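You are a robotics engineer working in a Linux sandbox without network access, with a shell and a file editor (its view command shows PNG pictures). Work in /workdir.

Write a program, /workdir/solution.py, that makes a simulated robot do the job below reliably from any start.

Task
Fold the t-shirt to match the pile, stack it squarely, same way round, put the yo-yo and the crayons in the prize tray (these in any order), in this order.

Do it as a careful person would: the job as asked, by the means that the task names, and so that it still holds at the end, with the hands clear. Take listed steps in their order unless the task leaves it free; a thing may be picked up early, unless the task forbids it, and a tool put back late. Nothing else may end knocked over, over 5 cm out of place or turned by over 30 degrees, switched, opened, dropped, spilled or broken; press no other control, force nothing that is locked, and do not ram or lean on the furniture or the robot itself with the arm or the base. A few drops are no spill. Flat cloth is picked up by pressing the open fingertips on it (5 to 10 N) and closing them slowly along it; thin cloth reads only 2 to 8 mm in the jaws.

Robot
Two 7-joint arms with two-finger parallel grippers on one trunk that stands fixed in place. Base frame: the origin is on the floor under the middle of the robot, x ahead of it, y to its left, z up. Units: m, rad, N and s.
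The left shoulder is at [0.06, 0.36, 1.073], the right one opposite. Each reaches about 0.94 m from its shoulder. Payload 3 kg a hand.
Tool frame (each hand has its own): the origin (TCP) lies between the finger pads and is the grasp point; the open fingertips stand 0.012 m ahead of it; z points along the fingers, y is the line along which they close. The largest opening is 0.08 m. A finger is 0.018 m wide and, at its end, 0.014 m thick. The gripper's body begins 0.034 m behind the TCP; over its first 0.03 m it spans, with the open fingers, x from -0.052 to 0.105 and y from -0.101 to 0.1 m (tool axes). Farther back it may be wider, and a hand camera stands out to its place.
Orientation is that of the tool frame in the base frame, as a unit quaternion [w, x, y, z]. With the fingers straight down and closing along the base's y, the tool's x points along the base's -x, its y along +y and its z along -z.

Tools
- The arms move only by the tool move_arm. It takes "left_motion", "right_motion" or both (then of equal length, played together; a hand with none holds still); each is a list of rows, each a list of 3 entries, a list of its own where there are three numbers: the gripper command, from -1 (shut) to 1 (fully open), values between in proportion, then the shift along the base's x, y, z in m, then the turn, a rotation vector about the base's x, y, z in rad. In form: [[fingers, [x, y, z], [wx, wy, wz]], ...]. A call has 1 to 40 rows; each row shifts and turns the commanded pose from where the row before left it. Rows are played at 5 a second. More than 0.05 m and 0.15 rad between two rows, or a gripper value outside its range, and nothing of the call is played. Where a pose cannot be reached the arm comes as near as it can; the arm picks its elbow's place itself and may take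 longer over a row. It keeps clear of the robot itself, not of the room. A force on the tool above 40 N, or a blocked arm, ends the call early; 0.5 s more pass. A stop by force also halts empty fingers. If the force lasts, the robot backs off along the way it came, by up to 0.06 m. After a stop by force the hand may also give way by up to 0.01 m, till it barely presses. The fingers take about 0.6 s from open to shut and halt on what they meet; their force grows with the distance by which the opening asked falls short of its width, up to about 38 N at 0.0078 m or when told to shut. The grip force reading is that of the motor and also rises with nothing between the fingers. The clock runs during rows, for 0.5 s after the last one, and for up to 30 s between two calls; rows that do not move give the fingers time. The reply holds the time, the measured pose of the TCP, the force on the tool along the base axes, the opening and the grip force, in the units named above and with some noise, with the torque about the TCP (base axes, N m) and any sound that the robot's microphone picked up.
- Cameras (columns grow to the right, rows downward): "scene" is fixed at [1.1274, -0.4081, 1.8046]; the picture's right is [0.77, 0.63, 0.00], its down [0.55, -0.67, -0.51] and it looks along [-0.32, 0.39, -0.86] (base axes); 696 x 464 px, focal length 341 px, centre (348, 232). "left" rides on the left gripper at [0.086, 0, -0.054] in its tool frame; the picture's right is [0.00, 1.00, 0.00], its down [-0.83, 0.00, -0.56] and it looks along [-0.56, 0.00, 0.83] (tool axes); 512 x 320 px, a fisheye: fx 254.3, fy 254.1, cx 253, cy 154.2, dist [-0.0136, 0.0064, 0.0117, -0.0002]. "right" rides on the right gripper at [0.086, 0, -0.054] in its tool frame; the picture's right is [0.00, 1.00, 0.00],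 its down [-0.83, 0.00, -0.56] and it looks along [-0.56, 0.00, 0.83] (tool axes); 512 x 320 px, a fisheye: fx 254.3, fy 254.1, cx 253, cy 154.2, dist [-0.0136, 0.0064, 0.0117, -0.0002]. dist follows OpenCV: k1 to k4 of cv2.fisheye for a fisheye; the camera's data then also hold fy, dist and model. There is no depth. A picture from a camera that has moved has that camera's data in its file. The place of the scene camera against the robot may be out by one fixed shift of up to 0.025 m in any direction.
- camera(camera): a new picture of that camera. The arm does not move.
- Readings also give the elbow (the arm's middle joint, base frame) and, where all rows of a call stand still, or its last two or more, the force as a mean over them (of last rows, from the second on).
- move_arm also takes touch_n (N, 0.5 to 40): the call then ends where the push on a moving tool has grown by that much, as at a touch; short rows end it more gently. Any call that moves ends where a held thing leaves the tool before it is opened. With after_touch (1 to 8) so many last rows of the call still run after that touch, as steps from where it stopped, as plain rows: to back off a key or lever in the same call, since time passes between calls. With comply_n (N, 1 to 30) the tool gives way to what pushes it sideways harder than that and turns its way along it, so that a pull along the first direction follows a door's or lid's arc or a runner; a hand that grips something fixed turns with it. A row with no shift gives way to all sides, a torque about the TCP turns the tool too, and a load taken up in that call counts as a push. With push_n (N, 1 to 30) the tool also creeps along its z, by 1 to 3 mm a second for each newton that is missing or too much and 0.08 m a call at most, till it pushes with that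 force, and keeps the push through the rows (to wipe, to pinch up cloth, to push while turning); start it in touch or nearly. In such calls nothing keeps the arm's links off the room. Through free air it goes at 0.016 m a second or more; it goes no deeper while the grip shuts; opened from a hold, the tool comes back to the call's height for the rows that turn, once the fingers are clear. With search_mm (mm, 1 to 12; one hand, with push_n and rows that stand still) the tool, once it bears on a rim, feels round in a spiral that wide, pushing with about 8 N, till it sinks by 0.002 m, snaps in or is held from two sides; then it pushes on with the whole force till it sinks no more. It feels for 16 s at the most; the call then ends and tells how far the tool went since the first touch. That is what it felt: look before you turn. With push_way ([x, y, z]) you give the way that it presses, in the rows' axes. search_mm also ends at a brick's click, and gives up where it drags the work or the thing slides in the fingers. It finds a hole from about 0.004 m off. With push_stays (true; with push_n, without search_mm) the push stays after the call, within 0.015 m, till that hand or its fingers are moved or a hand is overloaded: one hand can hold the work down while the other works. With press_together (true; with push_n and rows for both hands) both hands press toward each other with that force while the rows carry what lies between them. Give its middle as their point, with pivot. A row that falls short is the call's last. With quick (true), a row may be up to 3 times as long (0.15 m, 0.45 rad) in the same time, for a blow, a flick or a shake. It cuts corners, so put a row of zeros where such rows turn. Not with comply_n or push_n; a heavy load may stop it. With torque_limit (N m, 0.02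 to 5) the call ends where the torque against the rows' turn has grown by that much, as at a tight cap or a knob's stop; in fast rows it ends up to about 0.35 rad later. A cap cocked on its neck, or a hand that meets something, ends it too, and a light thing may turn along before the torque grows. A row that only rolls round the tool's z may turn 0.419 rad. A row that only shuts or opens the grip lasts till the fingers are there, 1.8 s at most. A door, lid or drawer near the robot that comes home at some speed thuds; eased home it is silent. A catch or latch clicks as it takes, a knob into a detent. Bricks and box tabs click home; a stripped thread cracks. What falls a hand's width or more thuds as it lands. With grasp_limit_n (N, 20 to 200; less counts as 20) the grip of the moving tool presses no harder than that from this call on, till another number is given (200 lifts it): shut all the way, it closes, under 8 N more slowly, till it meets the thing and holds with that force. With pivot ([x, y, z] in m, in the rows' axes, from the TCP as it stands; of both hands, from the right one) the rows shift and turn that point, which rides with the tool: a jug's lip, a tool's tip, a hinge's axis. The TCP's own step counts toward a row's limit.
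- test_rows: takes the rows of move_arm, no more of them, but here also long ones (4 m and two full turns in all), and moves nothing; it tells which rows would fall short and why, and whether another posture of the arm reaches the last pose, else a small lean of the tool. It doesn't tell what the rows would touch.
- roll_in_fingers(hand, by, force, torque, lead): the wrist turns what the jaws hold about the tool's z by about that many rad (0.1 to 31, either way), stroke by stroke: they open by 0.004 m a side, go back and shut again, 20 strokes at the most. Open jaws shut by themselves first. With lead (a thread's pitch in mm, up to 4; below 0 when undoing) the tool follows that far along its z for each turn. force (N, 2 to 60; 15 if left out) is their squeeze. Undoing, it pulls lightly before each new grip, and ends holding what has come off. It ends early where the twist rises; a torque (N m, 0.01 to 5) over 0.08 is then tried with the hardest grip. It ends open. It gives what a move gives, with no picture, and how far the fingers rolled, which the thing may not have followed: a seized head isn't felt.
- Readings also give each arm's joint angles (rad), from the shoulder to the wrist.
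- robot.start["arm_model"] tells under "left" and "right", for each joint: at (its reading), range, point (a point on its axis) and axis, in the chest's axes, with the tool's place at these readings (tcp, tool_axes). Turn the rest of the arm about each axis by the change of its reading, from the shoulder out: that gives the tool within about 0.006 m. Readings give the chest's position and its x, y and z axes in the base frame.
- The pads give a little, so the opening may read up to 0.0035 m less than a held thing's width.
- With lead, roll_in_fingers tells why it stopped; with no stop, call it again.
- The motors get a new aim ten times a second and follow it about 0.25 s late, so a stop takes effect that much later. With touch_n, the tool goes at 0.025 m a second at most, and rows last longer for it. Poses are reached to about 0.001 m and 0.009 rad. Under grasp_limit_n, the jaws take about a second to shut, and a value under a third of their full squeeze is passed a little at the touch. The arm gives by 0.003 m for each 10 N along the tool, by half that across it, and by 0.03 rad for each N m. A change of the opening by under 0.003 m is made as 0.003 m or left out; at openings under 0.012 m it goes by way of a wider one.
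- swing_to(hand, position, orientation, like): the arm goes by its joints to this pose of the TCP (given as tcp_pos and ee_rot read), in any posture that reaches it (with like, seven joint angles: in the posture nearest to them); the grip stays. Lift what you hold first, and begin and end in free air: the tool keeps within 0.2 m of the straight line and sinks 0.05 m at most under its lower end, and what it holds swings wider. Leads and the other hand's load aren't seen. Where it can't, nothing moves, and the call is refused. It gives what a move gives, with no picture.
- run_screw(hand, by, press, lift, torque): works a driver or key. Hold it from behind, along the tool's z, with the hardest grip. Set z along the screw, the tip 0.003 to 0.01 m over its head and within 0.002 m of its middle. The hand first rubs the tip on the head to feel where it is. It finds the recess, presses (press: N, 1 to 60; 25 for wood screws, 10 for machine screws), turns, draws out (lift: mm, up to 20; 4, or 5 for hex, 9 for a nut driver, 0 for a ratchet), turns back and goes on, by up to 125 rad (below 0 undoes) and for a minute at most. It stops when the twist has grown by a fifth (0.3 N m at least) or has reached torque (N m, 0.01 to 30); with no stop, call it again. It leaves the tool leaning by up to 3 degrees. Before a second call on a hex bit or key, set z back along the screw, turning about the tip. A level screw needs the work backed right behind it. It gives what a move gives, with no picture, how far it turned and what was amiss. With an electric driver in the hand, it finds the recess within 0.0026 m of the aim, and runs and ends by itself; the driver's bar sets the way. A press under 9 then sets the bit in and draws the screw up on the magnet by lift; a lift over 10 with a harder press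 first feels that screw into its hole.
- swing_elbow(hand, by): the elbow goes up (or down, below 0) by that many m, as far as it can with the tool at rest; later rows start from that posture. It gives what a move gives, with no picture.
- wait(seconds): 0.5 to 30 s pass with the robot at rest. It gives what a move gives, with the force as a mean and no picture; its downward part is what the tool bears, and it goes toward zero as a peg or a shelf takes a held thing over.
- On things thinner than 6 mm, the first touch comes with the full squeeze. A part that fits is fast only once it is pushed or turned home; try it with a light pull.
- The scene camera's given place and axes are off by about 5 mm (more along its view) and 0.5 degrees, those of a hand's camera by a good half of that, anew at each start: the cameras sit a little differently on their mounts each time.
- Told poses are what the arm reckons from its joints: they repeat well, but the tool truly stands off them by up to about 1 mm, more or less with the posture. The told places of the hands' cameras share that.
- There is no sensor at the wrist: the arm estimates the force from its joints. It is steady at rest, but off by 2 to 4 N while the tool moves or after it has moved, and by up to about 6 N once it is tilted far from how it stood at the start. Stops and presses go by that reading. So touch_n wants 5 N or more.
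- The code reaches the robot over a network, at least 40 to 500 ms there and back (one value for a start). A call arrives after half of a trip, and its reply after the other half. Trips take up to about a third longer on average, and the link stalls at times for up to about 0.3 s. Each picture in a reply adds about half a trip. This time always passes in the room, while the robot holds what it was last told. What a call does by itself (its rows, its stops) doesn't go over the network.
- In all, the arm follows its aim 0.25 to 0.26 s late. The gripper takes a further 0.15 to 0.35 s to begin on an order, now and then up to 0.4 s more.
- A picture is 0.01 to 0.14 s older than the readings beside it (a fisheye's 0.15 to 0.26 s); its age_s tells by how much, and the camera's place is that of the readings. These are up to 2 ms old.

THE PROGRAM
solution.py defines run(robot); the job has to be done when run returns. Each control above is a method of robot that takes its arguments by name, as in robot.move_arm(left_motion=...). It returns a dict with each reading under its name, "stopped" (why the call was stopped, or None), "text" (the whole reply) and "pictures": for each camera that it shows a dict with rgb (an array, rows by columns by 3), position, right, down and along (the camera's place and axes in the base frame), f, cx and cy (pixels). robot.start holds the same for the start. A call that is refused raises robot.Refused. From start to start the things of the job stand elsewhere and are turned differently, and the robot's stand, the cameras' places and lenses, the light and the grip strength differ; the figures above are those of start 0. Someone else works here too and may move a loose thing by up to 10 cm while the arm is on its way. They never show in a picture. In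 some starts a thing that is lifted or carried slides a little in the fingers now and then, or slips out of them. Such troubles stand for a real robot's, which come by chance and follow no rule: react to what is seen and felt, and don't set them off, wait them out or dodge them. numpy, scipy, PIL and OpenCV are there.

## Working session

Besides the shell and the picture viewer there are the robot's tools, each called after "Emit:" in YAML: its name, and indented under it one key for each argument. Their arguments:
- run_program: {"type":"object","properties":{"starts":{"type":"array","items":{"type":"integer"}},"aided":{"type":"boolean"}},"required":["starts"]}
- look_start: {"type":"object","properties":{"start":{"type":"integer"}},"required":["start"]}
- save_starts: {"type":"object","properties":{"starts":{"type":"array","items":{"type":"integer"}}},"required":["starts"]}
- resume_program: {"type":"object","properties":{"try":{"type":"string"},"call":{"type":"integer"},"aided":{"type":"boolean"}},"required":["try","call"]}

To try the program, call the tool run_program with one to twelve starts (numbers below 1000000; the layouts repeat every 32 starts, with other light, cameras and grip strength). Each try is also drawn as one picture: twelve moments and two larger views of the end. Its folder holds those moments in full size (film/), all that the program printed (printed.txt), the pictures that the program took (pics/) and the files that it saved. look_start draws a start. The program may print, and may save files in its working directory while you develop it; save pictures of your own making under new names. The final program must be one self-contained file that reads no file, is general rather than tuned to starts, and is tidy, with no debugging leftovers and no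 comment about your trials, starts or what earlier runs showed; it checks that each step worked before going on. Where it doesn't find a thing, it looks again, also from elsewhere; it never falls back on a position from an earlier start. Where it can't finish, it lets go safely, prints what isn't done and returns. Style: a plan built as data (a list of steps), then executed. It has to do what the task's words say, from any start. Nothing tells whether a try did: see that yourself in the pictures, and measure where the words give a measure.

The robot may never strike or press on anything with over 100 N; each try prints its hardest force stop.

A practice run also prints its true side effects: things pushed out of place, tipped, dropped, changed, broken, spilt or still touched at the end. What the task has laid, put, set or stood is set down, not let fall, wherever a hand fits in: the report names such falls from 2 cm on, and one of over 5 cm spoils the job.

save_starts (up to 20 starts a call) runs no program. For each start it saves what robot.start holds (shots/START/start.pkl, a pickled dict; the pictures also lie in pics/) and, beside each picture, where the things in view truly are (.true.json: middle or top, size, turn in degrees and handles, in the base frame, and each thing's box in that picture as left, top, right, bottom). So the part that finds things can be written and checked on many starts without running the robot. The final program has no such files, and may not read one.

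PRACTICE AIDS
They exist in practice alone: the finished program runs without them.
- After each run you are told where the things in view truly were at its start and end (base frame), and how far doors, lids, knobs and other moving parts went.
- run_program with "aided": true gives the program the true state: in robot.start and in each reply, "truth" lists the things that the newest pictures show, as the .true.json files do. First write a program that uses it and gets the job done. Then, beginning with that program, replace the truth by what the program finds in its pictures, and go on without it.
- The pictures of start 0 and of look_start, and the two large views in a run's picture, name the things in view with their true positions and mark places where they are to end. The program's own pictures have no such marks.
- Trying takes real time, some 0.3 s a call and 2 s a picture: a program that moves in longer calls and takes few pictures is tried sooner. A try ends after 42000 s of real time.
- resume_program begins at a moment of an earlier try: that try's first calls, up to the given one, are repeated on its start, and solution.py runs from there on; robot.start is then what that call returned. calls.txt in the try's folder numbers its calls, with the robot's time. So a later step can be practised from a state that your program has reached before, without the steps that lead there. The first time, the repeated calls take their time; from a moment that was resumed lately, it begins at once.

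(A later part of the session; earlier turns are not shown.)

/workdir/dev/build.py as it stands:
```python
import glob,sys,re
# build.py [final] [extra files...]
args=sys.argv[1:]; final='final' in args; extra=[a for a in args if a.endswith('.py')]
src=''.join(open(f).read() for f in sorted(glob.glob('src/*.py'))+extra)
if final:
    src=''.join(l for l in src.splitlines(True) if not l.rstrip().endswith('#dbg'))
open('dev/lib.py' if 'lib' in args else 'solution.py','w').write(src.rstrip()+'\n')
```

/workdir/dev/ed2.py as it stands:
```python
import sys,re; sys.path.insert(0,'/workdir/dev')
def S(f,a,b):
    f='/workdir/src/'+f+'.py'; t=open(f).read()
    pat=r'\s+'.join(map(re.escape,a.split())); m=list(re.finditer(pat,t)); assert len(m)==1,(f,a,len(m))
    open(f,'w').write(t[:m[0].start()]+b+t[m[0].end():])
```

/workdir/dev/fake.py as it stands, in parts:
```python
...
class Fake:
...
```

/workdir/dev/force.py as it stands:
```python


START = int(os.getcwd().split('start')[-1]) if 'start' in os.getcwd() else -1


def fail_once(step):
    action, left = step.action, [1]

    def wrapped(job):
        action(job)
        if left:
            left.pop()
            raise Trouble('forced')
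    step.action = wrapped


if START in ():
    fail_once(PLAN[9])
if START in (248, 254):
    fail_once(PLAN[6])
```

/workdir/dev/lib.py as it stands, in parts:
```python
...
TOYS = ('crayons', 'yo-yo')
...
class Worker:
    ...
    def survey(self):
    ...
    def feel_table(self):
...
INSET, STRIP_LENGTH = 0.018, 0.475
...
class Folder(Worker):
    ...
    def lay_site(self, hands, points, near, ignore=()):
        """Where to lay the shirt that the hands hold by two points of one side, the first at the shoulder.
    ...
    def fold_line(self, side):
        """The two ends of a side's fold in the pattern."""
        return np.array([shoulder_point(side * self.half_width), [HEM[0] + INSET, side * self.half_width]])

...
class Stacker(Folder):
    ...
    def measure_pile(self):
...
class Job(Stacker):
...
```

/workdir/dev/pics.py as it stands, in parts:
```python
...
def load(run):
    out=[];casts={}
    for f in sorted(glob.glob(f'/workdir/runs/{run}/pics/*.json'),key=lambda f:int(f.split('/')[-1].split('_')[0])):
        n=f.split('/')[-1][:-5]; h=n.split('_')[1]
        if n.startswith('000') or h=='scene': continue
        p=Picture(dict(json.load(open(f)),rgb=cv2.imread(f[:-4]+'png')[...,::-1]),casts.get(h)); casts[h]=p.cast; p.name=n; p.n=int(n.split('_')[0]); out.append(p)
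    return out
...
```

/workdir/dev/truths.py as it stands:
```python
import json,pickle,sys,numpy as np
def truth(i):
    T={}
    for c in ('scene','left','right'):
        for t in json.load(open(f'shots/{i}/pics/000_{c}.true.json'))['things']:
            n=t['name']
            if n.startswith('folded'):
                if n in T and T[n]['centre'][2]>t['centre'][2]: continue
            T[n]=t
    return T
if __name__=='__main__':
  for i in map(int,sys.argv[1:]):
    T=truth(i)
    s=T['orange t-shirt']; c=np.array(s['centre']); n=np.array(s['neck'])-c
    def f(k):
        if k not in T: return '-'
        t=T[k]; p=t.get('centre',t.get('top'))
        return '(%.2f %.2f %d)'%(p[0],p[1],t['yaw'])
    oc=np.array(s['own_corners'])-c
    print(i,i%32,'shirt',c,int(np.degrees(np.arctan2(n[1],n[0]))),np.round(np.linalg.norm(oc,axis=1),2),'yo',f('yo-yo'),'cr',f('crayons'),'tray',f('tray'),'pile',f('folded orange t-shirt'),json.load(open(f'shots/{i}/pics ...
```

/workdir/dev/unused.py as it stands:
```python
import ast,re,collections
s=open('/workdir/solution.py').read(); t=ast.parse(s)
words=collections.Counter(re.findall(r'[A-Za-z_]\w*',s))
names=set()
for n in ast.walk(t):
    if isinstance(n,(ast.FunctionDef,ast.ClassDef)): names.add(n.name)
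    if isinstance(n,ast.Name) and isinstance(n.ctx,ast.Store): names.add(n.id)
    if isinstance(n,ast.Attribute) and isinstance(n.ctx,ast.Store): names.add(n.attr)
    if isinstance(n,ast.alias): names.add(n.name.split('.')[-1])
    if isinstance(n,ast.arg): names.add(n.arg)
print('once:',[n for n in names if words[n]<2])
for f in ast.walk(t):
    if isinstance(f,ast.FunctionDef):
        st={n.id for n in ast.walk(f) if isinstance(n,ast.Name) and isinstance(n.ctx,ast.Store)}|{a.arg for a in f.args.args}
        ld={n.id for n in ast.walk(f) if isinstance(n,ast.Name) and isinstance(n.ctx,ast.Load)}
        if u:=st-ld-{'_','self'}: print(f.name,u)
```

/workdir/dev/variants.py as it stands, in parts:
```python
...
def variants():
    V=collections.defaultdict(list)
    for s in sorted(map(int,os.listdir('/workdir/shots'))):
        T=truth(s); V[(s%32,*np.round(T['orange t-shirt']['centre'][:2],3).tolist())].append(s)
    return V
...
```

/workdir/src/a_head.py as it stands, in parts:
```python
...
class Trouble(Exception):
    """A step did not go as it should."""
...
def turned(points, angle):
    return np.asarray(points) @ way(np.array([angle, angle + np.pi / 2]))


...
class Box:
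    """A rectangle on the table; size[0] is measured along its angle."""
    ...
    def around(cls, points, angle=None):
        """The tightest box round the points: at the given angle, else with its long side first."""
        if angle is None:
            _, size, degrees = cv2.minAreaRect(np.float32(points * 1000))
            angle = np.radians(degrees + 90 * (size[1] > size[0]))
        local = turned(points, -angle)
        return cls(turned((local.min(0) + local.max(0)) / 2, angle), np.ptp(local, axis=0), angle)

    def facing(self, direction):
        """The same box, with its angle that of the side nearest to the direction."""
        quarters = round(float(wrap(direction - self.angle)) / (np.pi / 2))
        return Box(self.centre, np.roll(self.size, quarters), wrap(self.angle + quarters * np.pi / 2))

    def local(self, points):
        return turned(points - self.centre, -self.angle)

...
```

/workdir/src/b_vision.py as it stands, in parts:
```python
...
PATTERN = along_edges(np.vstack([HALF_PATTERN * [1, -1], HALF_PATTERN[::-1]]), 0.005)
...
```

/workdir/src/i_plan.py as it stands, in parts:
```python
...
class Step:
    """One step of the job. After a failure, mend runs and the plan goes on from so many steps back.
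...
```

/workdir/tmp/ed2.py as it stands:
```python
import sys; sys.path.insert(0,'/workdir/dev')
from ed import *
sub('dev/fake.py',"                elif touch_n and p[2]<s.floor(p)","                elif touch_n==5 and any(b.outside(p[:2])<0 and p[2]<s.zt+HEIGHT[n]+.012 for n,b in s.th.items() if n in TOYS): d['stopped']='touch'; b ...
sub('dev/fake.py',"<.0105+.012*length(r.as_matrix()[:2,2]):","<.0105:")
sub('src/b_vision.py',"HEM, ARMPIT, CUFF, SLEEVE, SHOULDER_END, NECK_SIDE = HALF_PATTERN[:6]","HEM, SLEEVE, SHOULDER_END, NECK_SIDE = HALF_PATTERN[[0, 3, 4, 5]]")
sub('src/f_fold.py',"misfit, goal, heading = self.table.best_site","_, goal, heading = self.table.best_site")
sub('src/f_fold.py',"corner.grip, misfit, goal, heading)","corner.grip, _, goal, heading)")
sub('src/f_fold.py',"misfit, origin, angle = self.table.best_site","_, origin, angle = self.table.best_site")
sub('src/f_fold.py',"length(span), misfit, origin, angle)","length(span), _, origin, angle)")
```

```bash
cd /workdir; cat > tmp/e.py <<'E'
import sys; sys.path.insert(0,'dev')
from ed2 import S
S('g_stack','''class Stacker(Folder):''','''def print_width(letters):
    """Of a print that is given in the pile's axes. A pleat makes it narrower."""
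    return np.ptp(np.percentile(letters[:, 1], (1, 99))) if len(letters) else 0.0


class Stacker(Folder):''')
S('g_stack','''pile = pile.facing(pile.angle + np.pi * (pile.local(letters)[:, 0].mean() > 0))''','''pile = pile.facing(pile.angle + np.pi * (pile.local(letters)[:, 0].mean() > 0))
            self.smooth_print = print_width(pile.local(letters))''')
S('g_stack','''if sticking_out > 0.02 or off_edges > 0.027 or off_middle > 0.025 or off_size > 0.026:''','''pleated = print_width(letters) < 0.915 * self.smooth_print
        if pleated or sticking_out > 0.02 or off_edges > 0.027 or off_middle > 0.016 or off_size > 0.026:''')
S('e_work','self.home = self.berth = self.half_width = None','self.home = self.berth = self.half_width = self.smooth_print = None')
E
python3 tmp/e.py; grep -n "smooth_print" src/*; cat dev/t_fake.py; grep -h "^final.*out/edge" runs/0{31,33,42,44}_start*/log.txt | sed 's/.*size/size/' | cut -c1-120
```

```text
src/e_work.py:54:        self.home = self.berth = self.half_width = self.smooth_print = None
src/g_stack.py:59:            self.smooth_print = print_width(pile.local(letters))
src/g_stack.py:236:        pleated = print_width(letters) < 0.915 * self.smooth_print
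import sys,os,time,io,contextlib,traceback
sys.path.insert(0,'/workdir/dev')
import lib
from lib import *
from fake import Fake
from multiprocessing import Pool
REAL=lib.attempt; from pickle import dump as pickle_dump
def one(st):
    os.chdir('/workdir'); r=Fake(st); d='tmp/f_start%d'%st; os.makedirs(d,exist_ok=True); os.chdir(d); t=time.time(); lib.LOG=open('log.txt','w'); out=io.StringIO()
    for f in os.listdir('.'):
        if f!='log.txt': os.remove(f)
    if len(sys.argv)>4: lib.pickle=type('P',(),{'dump':staticmethod(lambda *a:0)})
    from plot import plot
    def attempt(job,action,real=REAL):
        ok=real(job,action)
        if job.table and 'pile' in job.table.things and not os.path.exists('plot.png') and (not ok or action is Job.fetch_pile):
            plot(job,str(st)); job.arms.robot.Refused; pickle_dump(job,open('job.pkl','wb'))
            if os.environ.get('STOP'): raise SystemExit
        return ok
    lib.attempt=attempt
    try:
        with contextlib.redirect_stdout(out): run(r)
    except SystemExit: pass
    except Exception: out.write(traceback.format_exc()[-700:])
    ok=[r.th['tray'].outside(r.th[n].centre)<-.02 for n in TOYS]; e=r.th['pile'].local(r.xy)
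    return '%d %.0fs sim%.0f %s toys%s off%s %s'%(st,time.time()-t,r.d['clock'],' '.join(r.events),sum(ok),np.round((e.max(0)+e.min(0))/2,3),out.getvalue().strip().replace('\n','|'))
if __name__=='__main__':
    from variants import variants
    S=sorted(v[0] for v in variants().values()) if sys.argv[1]=='all' else list(map(int,sys.argv[1:]))
    if sys.argv[1]=='all': sys.argv+=[0]*4
    cv2.setNumThreads(1)
    with Pool(2) as p:
        for l in p.imap(one,S): print(l,flush=True)
size [0.232 0.219] out/edge/mid/turn [0.004 0.01  0.007 0.017] widths [0.197 0.214 0.218]
size [0.241 0.219] out/edge/mid/turn [0.008 0.012 0.002 0.015] widths [0.186 0.209 0.216]
size [0.246 0.219] out/edge/mid/turn [ 0.005  0.013  0.004 -0.013] widths [0.206 0.215 0.216]
size [0.236 0.205] out/edge/mid/turn [ 0.006  0.012  0.02  -0.039] widths [0.188 0.198 0.203]
size [0.233 0.212] out/edge/mid/turn [ 0.003  0.007  0.003 -0.026] widths [0.203 0.209 0.211]
size [0.245 0.221] out/edge/mid/turn [0.006 0.018 0.003 0.002] widths [0.199 0.213 0.221]
size [0.244 0.227] out/edge/mid/turn [0.008 0.013 0.001 0.008] widths [0.205 0.214 0.224]
size [0.243 0.189] out/edge/mid/turn [0.001 0.015 0.002 0.009] widths [0.187 0.187 0.187]
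size [0.243 0.214] out/edge/mid/turn [0.004 0.008 0.01  0.002] widths [0.198 0.21  0.213]
size [0.243 0.225] out/edge/mid/turn [0.005 0.015 0.004 0.008] widths [0.205 0.22  0.225]
size [0.24 0.23] out/edge/mid/turn [ 0.008  0.015  0.003 -0.005] widths [0.206 0.22  0.227]
size [0.236 0.211] out/edge/mid/turn [0.005 0.009 0.006 0.008] widths [0.191 0.205 0.21 ]
size [0.242 0.223] out/edge/mid/turn [0.004 0.016 0.002 0.022] widths [0.209 0.219 0.223]
size [0.238 0.234] out/edge/mid/turn [0.013 0.014 0.    0.028] widths [0.2   0.217 0.234]
size [0.252 0.238] out/edge/mid/turn [0.004 0.02  0.008 0.078] widths [0.21  0.232 0.236]
size [0.243 0.235] out/edge/mid/turn [0.006 0.023 0.002 0.015] widths [0.202 0.225 0.234]
size [0.244 0.229] out/edge/mid/turn [0.006 0.015 0.003 0.024] widths [0.195 0.221 0.229]
size [0.251 0.219] out/edge/mid/turn [ 0.005  0.008  0.002 -0.054] widths [0.202 0.212 0.219]
size [0.244 0.2  ] out/edge/mid/turn [ 0.006  0.011  0.011 -0.048] widths [0.178 0.19  0.198]
size [0.238 0.227] out/edge/mid/turn [ 0.008  0.01   0.007 -0.007] widths [0.195 0.217 0.226]
size [0.234 0.209] out/edge/mid/turn [0.011 0.006 0.002 0.009] widths [0.189 0.195 0.208]
size [0.244 0.229] out/edge/mid/turn [0.006 0.024 0.007 0.112] widths [0.209 0.22  0.225]
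size [0.24  0.219] out/edge/mid/turn [ 0.004  0.011  0.001 -0.009] widths [0.2   0.214 0.218]
size [0.238 0.237] out/edge/mid/turn [0.007 0.019 0.019 0.021] widths [0.231 0.221 0.232]
size [0.241 0.223] out/edge/mid/turn [0.004 0.014 0.001 0.051] widths [0.205 0.218 0.223]
size [0.238 0.216] out/edge/mid/turn [ 0.01   0.01   0.014 -0.021] widths [0.181 0.2   0.214]
size [0.244 0.225] out/edge/mid/turn [0.004 0.013 0.009 0.019] widths [0.2   0.22  0.225]
size [0.239 0.225] out/edge/mid/turn [0.007 0.019 0.002 0.063] widths [0.208 0.218 0.223]
size [0.242 0.206] out/edge/mid/turn [ 0.002  0.009  0.001 -0.013] widths [0.196 0.205 0.205]
size [0.254 0.224] out/edge/mid/turn [ 0.007  0.013  0.001 -0.021] widths [0.206 0.216 0.223]
size [0.241 0.219] out/edge/mid/turn [0.004 0.016 0.005 0.016] widths [0.201 0.213 0.219]
size [0.251 0.225] out/edge/mid/turn [0.007 0.013 0.006 0.01 ] widths [0.203 0.215 0.225]
size [0.234 0.223] out/edge/mid/turn [0.009 0.013 0.01  0.001] widths [0.201 0.21  0.222]
size [0.235 0.232] out/edge/mid/turn [0.002 0.017 0.002 0.05 ] widths [0.214 0.231 0.231]
size [0.241 0.234] out/edge/mid/turn [0.007 0.017 0.002 0.018] widths [0.207 0.223 0.234]
size [0.238 0.218] out/edge/mid/turn [0.003 0.015 0.002 0.031] widths [0.2   0.215 0.217]
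size [0.247 0.226] out/edge/mid/turn [0.005 0.012 0.003 0.055] widths [0.212 0.221 0.225]
size [0.237 0.218] out/edge/mid/turn [ 0.006  0.009  0.003 -0.039] widths [0.196 0.209 0.218]
size [0.242 0.219] out/edge/mid/turn [ 0.004  0.011  0.001 -0.034] widths [0.204 0.213 0.218]
size [0.233 0.225] out/edge/mid/turn [ 0.009  0.018  0.005 -0.024] widths [0.196 0.208 0.224]
size [0.243 0.221] out/edge/mid/turn [0.004 0.012 0.002 0.035] widths [0.199 0.214 0.218]
size [0.242 0.216] out/edge/mid/turn [0.005 0.012 0.009 0.036] widths [0.202 0.21  0.216]
size [0.241 0.24 ] out/edge/mid/turn [0.006 0.019 0.017 0.016] widths [0.206 0.229 0.239]
```

```bash
cd /workdir; python3 dev/wrap.py; python3 dev/build.py lib; cat > dev/t_site.py <<'E'
import sys,os,io,contextlib
sys.path.insert(0,'/workdir/dev')
import lib
from lib import *
from fake import Fake
from multiprocessing import Pool
def one(st):
    os.chdir('/workdir'); r=Fake(st); d='tmp/f_start%d'%st; os.makedirs(d,exist_ok=True); os.chdir(d); lib.LOG=open('log.txt','w')
    lib.pickle=type('P',(),{'dump':staticmethod(lambda *a:0)})
    job=Job(r)
    try:
        job.survey(); job.feel_table(); job.measure_pile()
        c=job.table.things['pile'].centre
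        return '%d:%s%s'%(st,'/'.join('%.2f'%job.lay_site(h,job.fold_line(s),c,TOYS)[0] for h,s in ((('right','left'),-1),(('left','right'),1))),'' if job.berth else ' NOBERTH')
    except Exception as e: return '%d: %r'%(st,e)
if __name__=='__main__':
    from variants import variants
    S=sorted(v[0] for v in variants().values()) if sys.argv[1]=='all' else list(map(int,sys.argv[1:]))
    cv2.setNumThreads(1)
    with Pool(2) as p:
        for l in p.imap(one,S): print(l,end='  ',flush=True)
E
time OMP_NUM_THREADS=1 python3 dev/t_site.py all
```

```text
0:0.20/0.40  1:0.12/0.06  2:0.12/0.09  3:0.02/0.02  4:0.01/0.09  5: Trouble('not found: pile')  6:0.11/0.11  7:0.01/0.43  8:0.01/0.02  9:0.01/0.02  10:0.01/0.02  11:0.02/0.02  12:0.02/0.02  13:0.01/0.01  14:0.01/0.02  15:0.01/0.02  16:0.17/0.09  17:0.01/0.01  18:0.01/0.01  19:0.01/0.02  20:0.02/0.02  21:0.01/0.02  22:0.01/0.01  23:0.01/0.07  24:0.01/0.02  25:0.01/0.01  26:0.02/0.02  27:0.01/0.01  28:0.01/0.04  29:0.01/0.02  30:0.01/0.02  31:0.02/0.02  32:0.01/0.03  33:0.01/0.20  34:0.12/0.10  37:0.02/0.01  38:0.01/0.01  39:0.01/0.02  40:0.10/0.10  41:0.03/0.04  42:0.01/0.19  44:0.01/0.02  45:0.01/0.01  46:0.02/0.59  47:0.01/0.02  49:0.01/0.01  50:0.01/0.02  52:0.01/0.02  53:0.01/0.01  55:0.08/0.90  57:0.01/0.02  58:0.06/0.06  59:0.04/0.03  61:0.01/0.03  63:0.02/0.02  64:0.01/0.02  68:0.01/0.09  69: Trouble('the print on the pile does not show')  70:0.01/0.01  72:0.12/0.15  75:0.02/0.02  76:0.01/0.01  77:0.01/0.01  78:0.01/0.02  80:0.01/0.02  86:0.02/0.03  87:0.01/0.01  88:0.02/0.03  97:1.14/2.22 NOBERTH  104:0.02/0.06  202:0.26/0.48  208: Trouble('not found: pile')  225:1.14/2.23 NOBERTH  226:0.68/0.58  229:0.04/0.04  308:0.01/0.01  315:0.01/0.04  316:0.01/0.03  317:0.01/0.01  319:0.01/0.02  320:0.01/0.25  330:0.07/0.64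  334:0.01/0.01  346:0.01/0.01  356:0.01/0.02  359:0.02/0.65  366:0.01/0.01  367:0.01/0.01  369:0.01/0.01  370:0.01/0.01  373:0.01/0.01  375:0.01/0.01  1001:0.01/0.01  1002:0.08/0.34  1008:0.31/0.02 NOBERTH  1015:0.01/0.10  1018:0.01/0.01  1021:0.01/0.02  1024:0.01/0.01  1031:0.01/0.01  1033:0.01/0.01  1050:0.01/0.02  1054:0.07/0.06  1056:0.21/0.53  1057:0.10/0.09  1058:0.03/0.03  1061:0.01/0.02  1062:0.01/0.01  1064:0.01/0.01  1067:0.02/0.05  1068:0.01/0.02  1073:0.02/0.02  1078:0.01/0.01  1083:0.01/0.01  1090:0.01/0.02  1092:0.01/0.01  1093: Trouble('not found: pile')  1095:0.01/0.66  1103:0.02/0.06  1122:0.02/0.02  1124:0.02/0.03  1140:0.02/0.02  1145:0.01/0.02  1146:0.01/0.01  
real	5m48.076s
user	9m56.189s
sys	0m18.624s
```

```bash
cd /workdir; cat > tmp/e.py <<'E'
import sys; sys.path.insert(0,'dev')
from ed2 import S
S('h_toys','''        _, neck, angle = self.lay_site(('right', 'left'), self.fold_line(-1), self.table.things['pile'].centre, TOYS)
        area, heap = Box.around(neck + turned(PATTERN, angle), angle), self.table.things['shirt']''','''        area, heap = self.work_area, self.table.things['shirt']''')
S('h_toys','''    def clear_work_area(self):''','''    def choose_work_area(self):
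        misfit, neck, angle = self.lay_site(('right', 'left'), self.fold_line(-1), self.home.centre, TOYS)
        if misfit > WORST_MISFIT:
            raise Trouble('there is no room within reach to spread the shirt')
        self.work_area = Box.around(neck + turned(PATTERN, angle), angle)

    def clear_work_area(self):''')
S('f_fold','and plan[0] < 0.8]','and plan[0] < WORST_MISFIT]')
S('f_fold','INSET, STRIP_LENGTH = 0.018, 0.475','INSET, STRIP_LENGTH, WORST_MISFIT = 0.018, 0.475, 0.8')
S('e_work','self.smooth_print = None','self.smooth_print = self.work_area = None')
S('i_plan','''    Step('move the toys out''','''    Step('choose where to spread the shirt', Job.choose_work_area, tries=1),
    Step('move the toys out''')
E
python3 tmp/e.py; python3 dev/wrap.py; python3 dev/build.py lib; grep -n -B2 -A8 "def choose_work_area" src/h_toys.py; grep -n "area, heap" src/h_toys.py; grep -n -A1 "choose where" src/i_plan.py; python3 - <<'E'
import cv2,numpy as np,glob
ims=[]
for s in (5,69,1093,208,97,226,1008,202):
    f=glob.glob(f'/workdir/shots/{s}/pics/*scene.png')[0]; im=cv2.imread(f); cv2.putText(im,str(s),(10,30),0,1,(0,0,255),2); ims.append(cv2.resize(im,(464,309)))
cv2.imwrite('/workdir/tmp/m.png',np.vstack([np.hstack(ims[i:i+3]+[0*ims[0]]*(3-len(ims[i:i+3]))) for i in (0,3,6)]))
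E
```

```text
265-            self.let_go(shut)
266-
267:        def choose_work_area(self):
268-        misfit, neck, angle = self.lay_site(('right', 'left'), self.fold_line(-1), self.home.centre, TOYS)
269-        if misfit > WORST_MISFIT:
270-            raise Trouble('there is no room within reach to spread the shirt')
271-        self.work_area = Box.around(neck + turned(PATTERN, angle), angle)
272-
273-    def clear_work_area(self):
274-        """Moves aside any toy that lies where the shirt is to be spread."""
275-                area, heap = self.work_area, self.table.things['shirt']
275:                area, heap = self.work_area, self.table.things['shirt']
25:        Step('choose where to spread the shirt', Job.choose_work_area, tries=1),
26-    Step('move the toys out of the way', Job.clear_work_area, tries=5, vital=False),Traceback (most recent call last):
  File "/workdir/dev/wrap.py", line 37, in <module>
    assert ast.dump(ast.parse(t))==ast.dump(ast.parse(t0)),f
                    ~~~~~~~~~^^^
    return compile(source, filename, mode, flags,
                   _feature_version=feature_version, optimize=optimize)
  File "<unknown>", line 268
    misfit, neck, angle = self.lay_site(('right', 'left'), self.fold_line(-1), self.home.centre, TOYS)
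    ^^^^^^
IndentationError: expected an indented block after function definition on line 267
```

View /workdir/tmp/m.png

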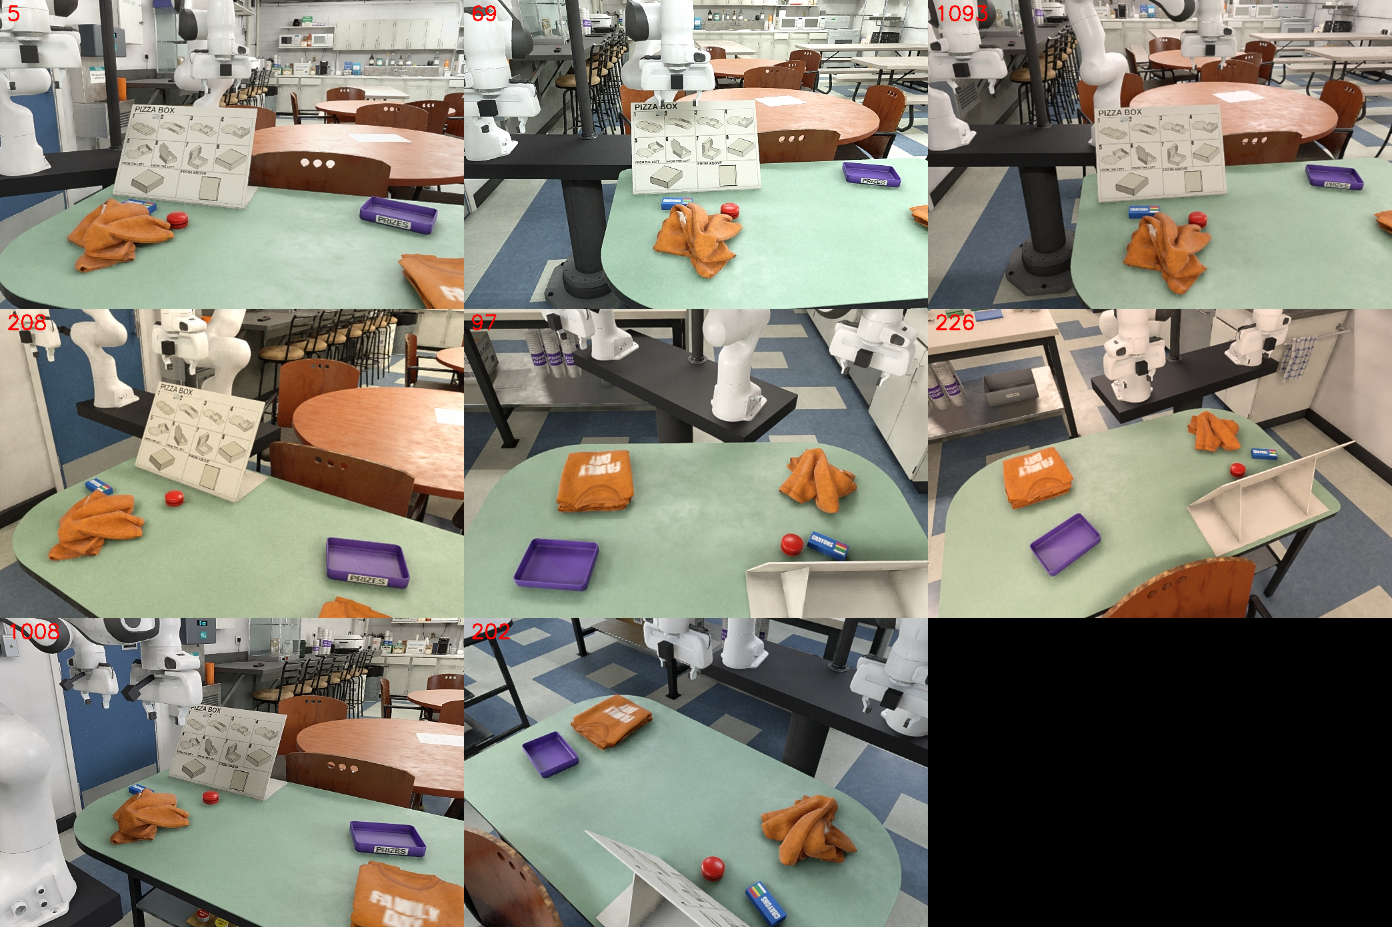

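```bash
cd /workdir; sed -i 's/^        def choose_work_area/    def choose_work_area/; s/^                area, heap = self.work_area/        area, heap = self.work_area/' src/h_toys.py; sed -i "s/^        Step('choose where/    Step('choose where/" src/i_plan.py; python3 dev/wrap.py; python3 dev/build.py lib; python3 dev/unused.py; for s in 5 69 208 97 226 1008; do python3 - <<E
import json,glob
t={}
for f in glob.glob('/workdir/shots/$s/pics/*.true.json'):
    j=json.load(open(f)); j=j if isinstance(j,list) else j.get('things',j)
    for o in (j if isinstance(j,list) else j.values()):
        if isinstance(o,dict): t[o.get('name')]=[round(v,2) for v in (o.get('middle') or o.get('top') or [0,0])[:2]]
print($s,t)
E
done; time OMP_NUM_THREADS=1 python3 dev/t_fake.py 0 2 3 16 40 46 97 202 316 360 1056 1002 55 72
```

```text
once: ['numpy']
on_table {'rim'}
5 {'orange t-shirt': [0, 0], 'yo-yo': [0, 0], 'tray': [0.92, 0.59], 'crayons': [0, 0], 'pizza box leaflet': [0, 0]}
69 {'orange t-shirt': [0, 0], 'yo-yo': [0, 0], 'tray': [0.28, 1.13], 'crayons': [0, 0], 'pizza box leaflet': [0, 0]}
208 {'orange t-shirt': [0, 0], 'yo-yo': [0, 0], 'tray': [0.42, 1.11], 'crayons': [0, 0], 'pizza box leaflet': [0, 0]}
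97 {'orange t-shirt': [0, 0], 'yo-yo': [0, 0], 'tray': [0.87, 0.45], 'crayons': [0, 0], 'folded orange t-shirt': [0, 0]}
226 {'orange t-shirt': [0, 0], 'yo-yo': [0, 0], 'tray': [0.7, -0.91], 'crayons': [0, 0]}
1008 {'orange t-shirt': [0, 0], 'yo-yo': [0, 0], 'tray': [0.72, -0.88], 'crayons': [0, 0]}
0 31s sim491 yl17 diag flat side strip one turned cl17 cr29 yl17 yr37 toys2 off[0.014 0.005] All done.
2 30s sim407 cr17 yr17 diag flat side strip one turned cr21 yr21 toys2 off[0.013 0.005] All done.
3 30s sim395 cr17 yr17 diag flat side strip turned cr29 yr21 toys2 off[0.013 0.005] All done.
16 29s sim387 cr17 yr17 diag flat side strip turned cr21 yr21 toys2 off[0.014 0.005] All done.
40 28s sim444 cr17 yr17 diag flat side strip one!edge turned cr17 cr29 yr21 toys2 off[0.014 0.005] All done.
46 26s sim365 yl17 one diag flat side strip turned cl17 cr21 yl21 toys2 off[0.013 0.005] All done.
97 4s sim62  toys0 off[0.05  0.656] Trouble: there is no room within reach to spread the shirt|Not done: choose where to spread the shirt; move the toys out of the way; lay the shirt flat; fold its sides under; see that they are even; slide the pile to where both hands reach it; fold the shirt in half onto the pile; see that it lies neatly; bring the tray within reach; put the crayons in the tray; put the yo-yo in the tray; see that both toys lie in the tray
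202 29s sim482 one diag flat side strip turned cl17 cr37 yl17 yr29 toys2 off[0.014 0.004] All done.
316 31s sim383 cl17 yr17 diag flat side strip turned cr21 yr21 toys2 off[0.014 0.005] All done.
360 25s sim417 cr17 yr17 diag flat side strip one!edge turned cr21 yr21 toys2 off[0.014 0.006] All done.
1056 27s sim463 diag flat side strip turned cl17 cr29 yl17 yr37 toys2 off[0.014 0.005] All done.
1002 27s sim432 yl17 one diag flat side strip turned cl17 cr21 yl17 yr21 toys2 off[0.014 0.004] All done.
55 25s sim395 yl17 one diag flat side strip turned cl17 cr21 yl21 toys2 off[0.014 0.006] All done.
72 22s sim420 cr17 yr17 diag flat side strip one!edge turned cr21 yr21 toys2 off[0.014 0.005] All done.
real	3m11.908s
user	5m24.495s
sys	0m4.149s
```

```bash
cd /workdir; python3 dev/build.py final; wc solution.py; grep -n "dbg\|log(\|snap(\|draw(" solution.py | head; python3 -c "import ast;ast.parse(open('solution.py').read())"; cp solution.py old/solution_final_037.py; cp -r src old/src_037
```

```text
 1789 11474 98640 solution.py
159:        red, green, blue = cv2.split(np.log(cv2.GaussianBlur(np.float32(shot['rgb']), (0, 0), 0.8) + 4))
168:        self.tints[red > np.log(GLARE), 1] *= 1.5
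1720:    def withdraw(self):
```

Emit:
run_program:
  starts: [269,270,271,272,273,274,275,276,277,278,279,280]

```text
start 269: the program ran to its end; ended at 527 s after 187 calls; force stops 0; side effects: none; picture: runs/045_start269/film.png
truly, at the start (base frame, m): orange t-shirt middle [0.509, 0.267, 0.771], its own corners (two of the hem, then the upper outer ends) [[0.54, 0.215, 0.75], [0.49, 0.235, 0.746], [0.541, 0.281, 0.746], [0.365, 0.244, 0.752]], the middle of its top edge [0.466, 0.301, 0.746], 20% lying open; yo-yo middle [0.722, 0.235, 0.76], turned 54.0 degrees; tray top [0.83, -0.353, 0.748], turned -81.0 degrees; crayons middle [0.691, 0.403, 0.754], turned -96.0 degrees
truly, at the end (base frame, m): orange t-shirt middle [0.467, -0.387, 0.799], its own corners (two of the hem, then the upper outer ends) [[0.604, -0.348, 0.801], [0.58, -0.46, 0.796], [0.501, -0.394, 0.792], [0.528, -0.376, 0.798]], the middle of its top edge [0.577, -0.417, 0.795], 28% lying open; yo-yo middle [0.832, -0.321, 0.764], turned 18.0 degrees; tray top [0.831, -0.356, 0.748], turned -81.0 degrees; crayons middle [0.84, -0.394, 0.758], turned -152.0 degrees
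Trouble: the crayons is not between the fingers
All done.

start 270: the program ran to its end; ended at 402 s after 160 calls; force stops 0; side effects: none; picture: runs/045_start270/film.png
truly, at the start (base frame, m): orange t-shirt middle [0.538, 0.328, 0.766], its own corners (two of the hem, then the upper outer ends) [[0.563, 0.274, 0.745], [0.515, 0.299, 0.741], [0.571, 0.339, 0.74], [0.392, 0.321, 0.746]], the middle of its top edge [0.498, 0.367, 0.741], 21% lying open; yo-yo middle [0.682, 0.203, 0.755], turned 26.0 degrees; tray top [0.84, -0.424, 0.743], turned -121.0 degrees; crayons middle [0.756, 0.424, 0.749], turned 58.0 degrees; folded orange t-shirt middle [0.476, -0.335, 0.77], turned -85.0 degrees; folded orange t-shirt middle [0.478, -0.336, 0.75], turned -88.0 degrees; prize tray middle [0.84, -0.424, 0.754], turned -121.0 degrees
truly, at the end (base frame, m): orange t-shirt middle [0.469, -0.336, 0.793], its own corners (two of the hem, then the upper outer ends) [[0.592, -0.227, 0.783], [0.609, -0.37, 0.803], [0.491, -0.337, 0.785], [0.517, -0.278, 0.793]], the middle of its top edge [0.576, -0.323, 0.799], 30% lying open; yo-yo middle [0.816, -0.462, 0.759], turned 26.0 degrees; tray top [0.84, -0.424, 0.743], turned -121.0 degrees; crayons middle [0.853, -0.392, 0.753], turned 126.0 degrees
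All done.

start 271: the program ran to its end; ended at 418 s after 163 calls; force stops 0; side effects: none; picture: runs/045_start271/film.png
truly, at the start (base frame, m): orange t-shirt middle [0.573, 0.316, 0.762], its own corners (two of the hem, then the upper outer ends) [[0.601, 0.263, 0.742], [0.552, 0.285, 0.738], [0.606, 0.329, 0.737], [0.428, 0.303, 0.743]], the middle of its top edge [0.532, 0.353, 0.738], 21% lying open; yo-yo middle [0.769, 0.331, 0.752], turned 35.0 degrees; tray top [0.821, -0.397, 0.74], turned -66.0 degrees; crayons middle [0.76, 0.454, 0.746], turned 150.0 degrees; folded orange t-shirt middle [0.555, -0.318, 0.767], turned -77.0 degrees; folded orange t-shirt middle [0.557, -0.319, 0.746], turned -79.0 degrees
truly, at the end (base frame, m): orange t-shirt middle [0.555, -0.32, 0.79], its own corners (two of the hem, then the upper outer ends) [[0.66, -0.223, 0.787], [0.69, -0.366, 0.789], [0.593, -0.331, 0.782], [0.602, -0.277, 0.787]], the middle of its top edge [0.662, -0.276, 0.795], 28% lying open; yo-yo middle [0.831, -0.422, 0.756], turned 11.0 degrees; tray top [0.821, -0.396, 0.74], turned -66.0 degrees; crayons middle [0.809, -0.365, 0.75], turned 179.0 degrees
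All done.

start 272: the program ran to its end; ended at 466 s after 175 calls; force stops 0; side effects: none; picture: runs/045_start272/film.png
truly, at the start (base frame, m): orange t-shirt middle [0.427, -0.283, 0.764], its own corners (two of the hem, then the upper outer ends) [[0.454, -0.336, 0.743], [0.405, -0.314, 0.739], [0.459, -0.271, 0.739], [0.281, -0.297, 0.744]], the middle of its top edge [0.385, -0.246, 0.739], 20% lying open; yo-yo middle [0.639, -0.346, 0.753], turned 154.0 degrees; tray top [0.72, -0.882, 0.741], turned -62.0 degrees; crayons middle [0.544, -0.112, 0.747], turned -93.0 degrees
truly, at the end (base frame, m): orange t-shirt middle [0.483, -0.35, 0.746], its own corners (two of the hem, then the upper outer ends) [[0.553, -0.102, 0.739], [0.479, -0.091, 0.742], [0.42, -0.44, 0.745], [0.434, -0.46, 0.738]], the middle of its top edge [0.467, -0.566, 0.739], 51% lying open; yo-yo middle [0.541, -0.74, 0.753], turned 153.0 degrees; tray top [0.72, -0.882, 0.741], turned -62.0 degrees; crayons middle [0.421, -0.737, 0.747], turned -93.0 degrees
Trouble: the yo-yo is not between the fingers
Trouble: a move ended early (out of reach)
Trouble: the shirt does not lie flat
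Trouble: there is no room for the pile where both hands reach
Trouble: there is no room for the pile where both hands reach
Trouble: there is no room for the pile where both hands reach
Not done: slide the pile to where both hands reach it; fold the shirt in half onto the pile; see that it lies neatly; bring the tray within reach; put the crayons in the tray; put the yo-yo in the tray; see that both toys lie in the tray

start 273: the program ran to its end; ended at 414 s after 166 calls; force stops 0; side effects: none; picture: runs/045_start273/film.png
truly, at the start (base frame, m): orange t-shirt middle [0.559, 0.106, 0.768], its own corners (two of the hem, then the upper outer ends) [[0.573, 0.048, 0.747], [0.531, 0.081, 0.743], [0.593, 0.11, 0.742], [0.414, 0.126, 0.748]], the middle of its top edge [0.527, 0.151, 0.743], 20% lying open; yo-yo middle [0.753, -0.009, 0.757], turned -6.0 degrees; tray top [0.763, -0.587, 0.745], turned -93.0 degrees; crayons middle [0.764, 0.084, 0.751], turned 76.0 degrees; pizza box leaflet middle [0.932, 0.024, 0.874], turned -94.0 degrees
truly, at the end (base frame, m): orange t-shirt middle [0.488, -0.645, 0.795], its own corners (two of the hem, then the upper outer ends) [[0.622, -0.593, 0.792], [0.612, -0.725, 0.801], [0.522, -0.654, 0.788], [0.548, -0.603, 0.792]], the middle of its top edge [0.596, -0.648, 0.794], 28% lying open; yo-yo middle [0.762, -0.622, 0.761], turned 54.0 degrees; tray top [0.764, -0.587, 0.745], turned -93.0 degrees; crayons middle [0.769, -0.555, 0.755], turned 1.0 degrees
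All done.

start 274: the program ran to its end; ended at 433 s after 163 calls; force stops 0; side effects: none; picture: runs/045_start274/film.png
truly, at the start (base frame, m): orange t-shirt middle [0.437, 0.207, 0.771], its own corners (two of the hem, then the upper outer ends) [[0.466, 0.155, 0.75], [0.417, 0.176, 0.746], [0.47, 0.22, 0.745], [0.292, 0.19, 0.751]], the middle of its top edge [0.395, 0.243, 0.746], 20% lying open; yo-yo middle [0.66, 0.191, 0.76], turned 141.0 degrees; tray top [0.837, -0.471, 0.748], turned -88.0 degrees; crayons middle [0.57, 0.354, 0.754], turned -98.0 degrees; pizza box leaflet middle [0.827, 0.196, 0.877], turned -84.0 degrees
truly, at the end (base frame, m): orange t-shirt middle [0.494, -0.565, 0.798], its own corners (two of the hem, then the upper outer ends) [[0.601, -0.48, 0.791], [0.625, -0.668, 0.793], [0.544, -0.569, 0.8], [0.553, -0.538, 0.796]], the middle of its top edge [0.61, -0.557, 0.787], 29% lying open; yo-yo middle [0.833, -0.497, 0.764], turned 157.0 degrees; tray top [0.837, -0.471, 0.748], turned -88.0 degrees; crayons middle [0.835, -0.435, 0.758], turned -23.0 degrees
All done.

start 275: the program ran to its end; ended at 486 s after 176 calls; force stops 0; side effects: none; picture: runs/045_start275/film.png
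truly, at the start (base frame, m): orange t-shirt middle [0.467, 0.15, 0.758], its own corners (two of the hem, then the upper outer ends) [[0.486, 0.094, 0.737], [0.441, 0.123, 0.734], [0.501, 0.158, 0.733], [0.321, 0.16, 0.739]], the middle of its top edge [0.431, 0.193, 0.734], 20% lying open; yo-yo middle [0.658, 0.101, 0.748], turned -107.0 degrees; tray top [0.76, -0.482, 0.736], turned -118.0 degrees; crayons middle [0.692, 0.218, 0.742], turned -69.0 degrees; pizza box leaflet middle [0.854, 0.172, 0.865], turned -88.0 degrees; folded orange t-shirt middle [0.483, -0.513, 0.763], turned -70.0 degrees; folded orange t-shirt middle [0.486, -0.515, 0.742], turned -73.0 degrees
truly, at the end (base frame, m): orange t-shirt middle [0.476, -0.514, 0.787], its own corners (two of the hem, then the upper outer ends) [[0.561, -0.388, 0.787], [0.599, -0.512, 0.775], [0.508, -0.51, 0.78], [0.534, -0.493, 0.783]], the middle of its top edge [0.584, -0.48, 0.787], 30% lying open; yo-yo middle [0.739, -0.522, 0.752], turned 98.0 degrees; tray top [0.76, -0.482, 0.736], turned -118.0 degrees; crayons middle [0.775, -0.455, 0.746], turned -51.0 degrees
All done.

start 276: the program ran to its end; ended at 547 s after 181 calls; force stops 0; side effects: none; picture: runs/045_start276/film.png
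truly, at the start (base frame, m): orange t-shirt middle [0.564, 0.163, 0.773], its own corners (two of the hem, then the upper outer ends) [[0.578, 0.105, 0.753], [0.536, 0.139, 0.749], [0.599, 0.168, 0.748], [0.42, 0.185, 0.754]], the middle of its top edge [0.532, 0.209, 0.749], 21% lying open; yo-yo middle [0.742, 0.119, 0.763], turned 97.0 degrees; tray top [0.919, -0.425, 0.751], turned -80.0 degrees; crayons middle [0.804, 0.288, 0.757], turned -56.0 degrees; folded orange t-shirt middle [0.575, -0.486, 0.778], turned -94.0 degrees; folded orange t-shirt middle [0.572, -0.498, 0.757], turned -96.0 degrees
truly, at the end (base frame, m): orange t-shirt middle [0.568, -0.482, 0.802], its own corners (two of the hem, then the upper outer ends) [[0.694, -0.412, 0.795], [0.678, -0.525, 0.796], [0.598, -0.511, 0.797], [0.616, -0.496, 0.802]], the middle of its top edge [0.681, -0.489, 0.793], 28% lying open; yo-yo middle [0.894, -0.399, 0.767], turned -178.0 degrees; tray top [0.919, -0.427, 0.751], turned -80.0 degrees; crayons middle [0.921, -0.467, 0.761], turned 7.0 degrees
All done.

start 277: the program ran to its end; ended at 445 s after 177 calls; force stops 0; side effects: none; picture: runs/045_start277/film.png
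truly, at the start (base frame, m): orange t-shirt middle [0.541, 0.291, 0.758], its own corners (two of the hem, then the upper outer ends) [[0.564, 0.237, 0.737], [0.517, 0.262, 0.733], [0.574, 0.302, 0.732], [0.395, 0.288, 0.738]], the middle of its top edge [0.502, 0.331, 0.733], 21% lying open; yo-yo middle [0.708, 0.164, 0.747], turned -65.0 degrees; tray top [0.851, -0.337, 0.735], turned -106.0 degrees; crayons middle [0.789, 0.296, 0.741], turned -95.0 degrees; folded orange t-shirt middle [0.506, -0.359, 0.762], turned -78.0 degrees; folded orange t-shirt middle [0.508, -0.361, 0.742], turned -81.0 degrees; prize tray middle [0.851, -0.337, 0.746], turned -106.0 degrees
truly, at the end (base frame, m): orange t-shirt middle [0.5, -0.364, 0.786], its own corners (two of the hem, then the upper outer ends) [[0.6, -0.293, 0.78], [0.636, -0.383, 0.782], [0.537, -0.352, 0.778], [0.562, -0.348, 0.788]], the middle of its top edge [0.612, -0.356, 0.789], 29% lying open; yo-yo middle [0.843, -0.367, 0.751], turned -78.0 degrees; tray top [0.851, -0.337, 0.735], turned -106.0 degrees; crayons middle [0.858, -0.304, 0.745], turned -39.0 degrees
Trouble: the crayons is not between the fingers
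All done.

start 278: the program ran to its end; ended at 597 s after 221 calls; force stops 0; side effects: none; picture: runs/045_start278/film.png
truly, at the start (base frame, m): orange t-shirt middle [0.551, 0.317, 0.773], its own corners (two of the hem, then the upper outer ends) [[0.591, 0.273, 0.752], [0.538, 0.283, 0.748], [0.579, 0.338, 0.748], [0.413, 0.269, 0.754]], the middle of its top edge [0.502, 0.343, 0.748], 20% lying open; yo-yo middle [0.707, 0.239, 0.763], turned -77.0 degrees; tray top [0.763, -0.408, 0.751], turned -82.0 degrees; crayons middle [0.78, 0.456, 0.757], turned 108.0 degrees; folded orange t-shirt middle [0.518, -0.337, 0.778], turned -89.0 degrees; folded orange t-shirt middle [0.516, -0.345, 0.757], turned -92.0 degrees
truly, at the end (base frame, m): orange t-shirt middle [0.518, -0.332, 0.801], its own corners (two of the hem, then the upper outer ends) [[0.636, -0.276, 0.802], [0.638, -0.358, 0.799], [0.569, -0.318, 0.801], [0.566, -0.301, 0.794]], the middle of its top edge [0.636, -0.347, 0.801], 28% lying open; yo-yo middle [0.758, -0.365, 0.767], turned -75.0 degrees; tray top [0.763, -0.408, 0.751], turned -82.0 degrees; crayons middle [0.761, -0.441, 0.761], turned 7.0 degrees
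Trouble: the shirt does not lie neatly
All done.

start 279: the program ran to its end; ended at 434 s after 150 calls; force stops 0; side effects: none; picture: runs/045_start279/film.png
truly, at the start (base frame, m): orange t-shirt middle [0.447, 0.537, 0.759], its own corners (two of the hem, then the upper outer ends) [[0.481, 0.488, 0.738], [0.43, 0.504, 0.735], [0.478, 0.554, 0.734], [0.305, 0.505, 0.74]], the middle of its top edge [0.401, 0.568, 0.735], 20% lying open; yo-yo middle [0.673, 0.425, 0.749], turned -123.0 degrees; tray top [0.652, -0.07, 0.737], turned -92.0 degrees; crayons middle [0.629, 0.638, 0.743], turned -12.0 degrees; folded orange t-shirt middle [0.43, -0.177, 0.764], turned -86.0 degrees; folded orange t-shirt middle [0.431, -0.182, 0.743], turned -88.0 degrees; prize tray middle [0.652, -0.07, 0.748], turned -92.0 degrees
truly, at the end (base frame, m): orange t-shirt middle [0.415, -0.177, 0.786], its own corners (two of the hem, then the upper outer ends) [[0.557, -0.105, 0.789], [0.551, -0.293, 0.786], [0.437, -0.192, 0.779], [0.457, -0.144, 0.786]], the middle of its top edge [0.52, -0.168, 0.782], 30% lying open; yo-yo middle [0.662, -0.045, 0.753], turned 167.0 degrees; tray top [0.659, -0.072, 0.737], turned -94.0 degrees; crayons middle [0.65, -0.105, 0.747], turned 175.0 degrees
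All done.

start 280: the program ran to its end; ended at 462 s after 185 calls; force stops 0; side effects: none; picture: runs/045_start280/film.png
truly, at the start (base frame, m): orange t-shirt middle [0.435, 0.237, 0.768], its own corners (two of the hem, then the upper outer ends) [[0.461, 0.183, 0.747], [0.413, 0.207, 0.743], [0.468, 0.248, 0.743], [0.289, 0.229, 0.749]], the middle of its top edge [0.395, 0.276, 0.743], 20% lying open; yo-yo middle [0.634, 0.146, 0.758], turned -92.0 degrees; tray top [0.759, -0.458, 0.746], turned -100.0 degrees; crayons middle [0.572, 0.358, 0.752], turned -52.0 degrees; folded orange t-shirt middle [0.478, -0.444, 0.773], turned -90.0 degrees; folded orange t-shirt middle [0.476, -0.455, 0.752], turned -93.0 degrees; pizza box leaflet middle [0.83, 0.209, 0.874], turned -87.0 degrees
truly, at the end (base frame, m): orange t-shirt middle [0.477, -0.439, 0.796], its own corners (two of the hem, then the upper outer ends) [[0.608, -0.374, 0.791], [0.6, -0.473, 0.801], [0.5, -0.435, 0.797], [0.536, -0.401, 0.792]], the middle of its top edge [0.585, -0.448, 0.797], 29% lying open; yo-yo middle [0.694, -0.584, 0.773], turned -29.0 degrees; tray top [0.727, -0.55, 0.746], turned -114.0 degrees; crayons middle [0.745, -0.519, 0.756], turned -3.0 degrees
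Trouble: something is in the way of the yo-yo
All done.
```

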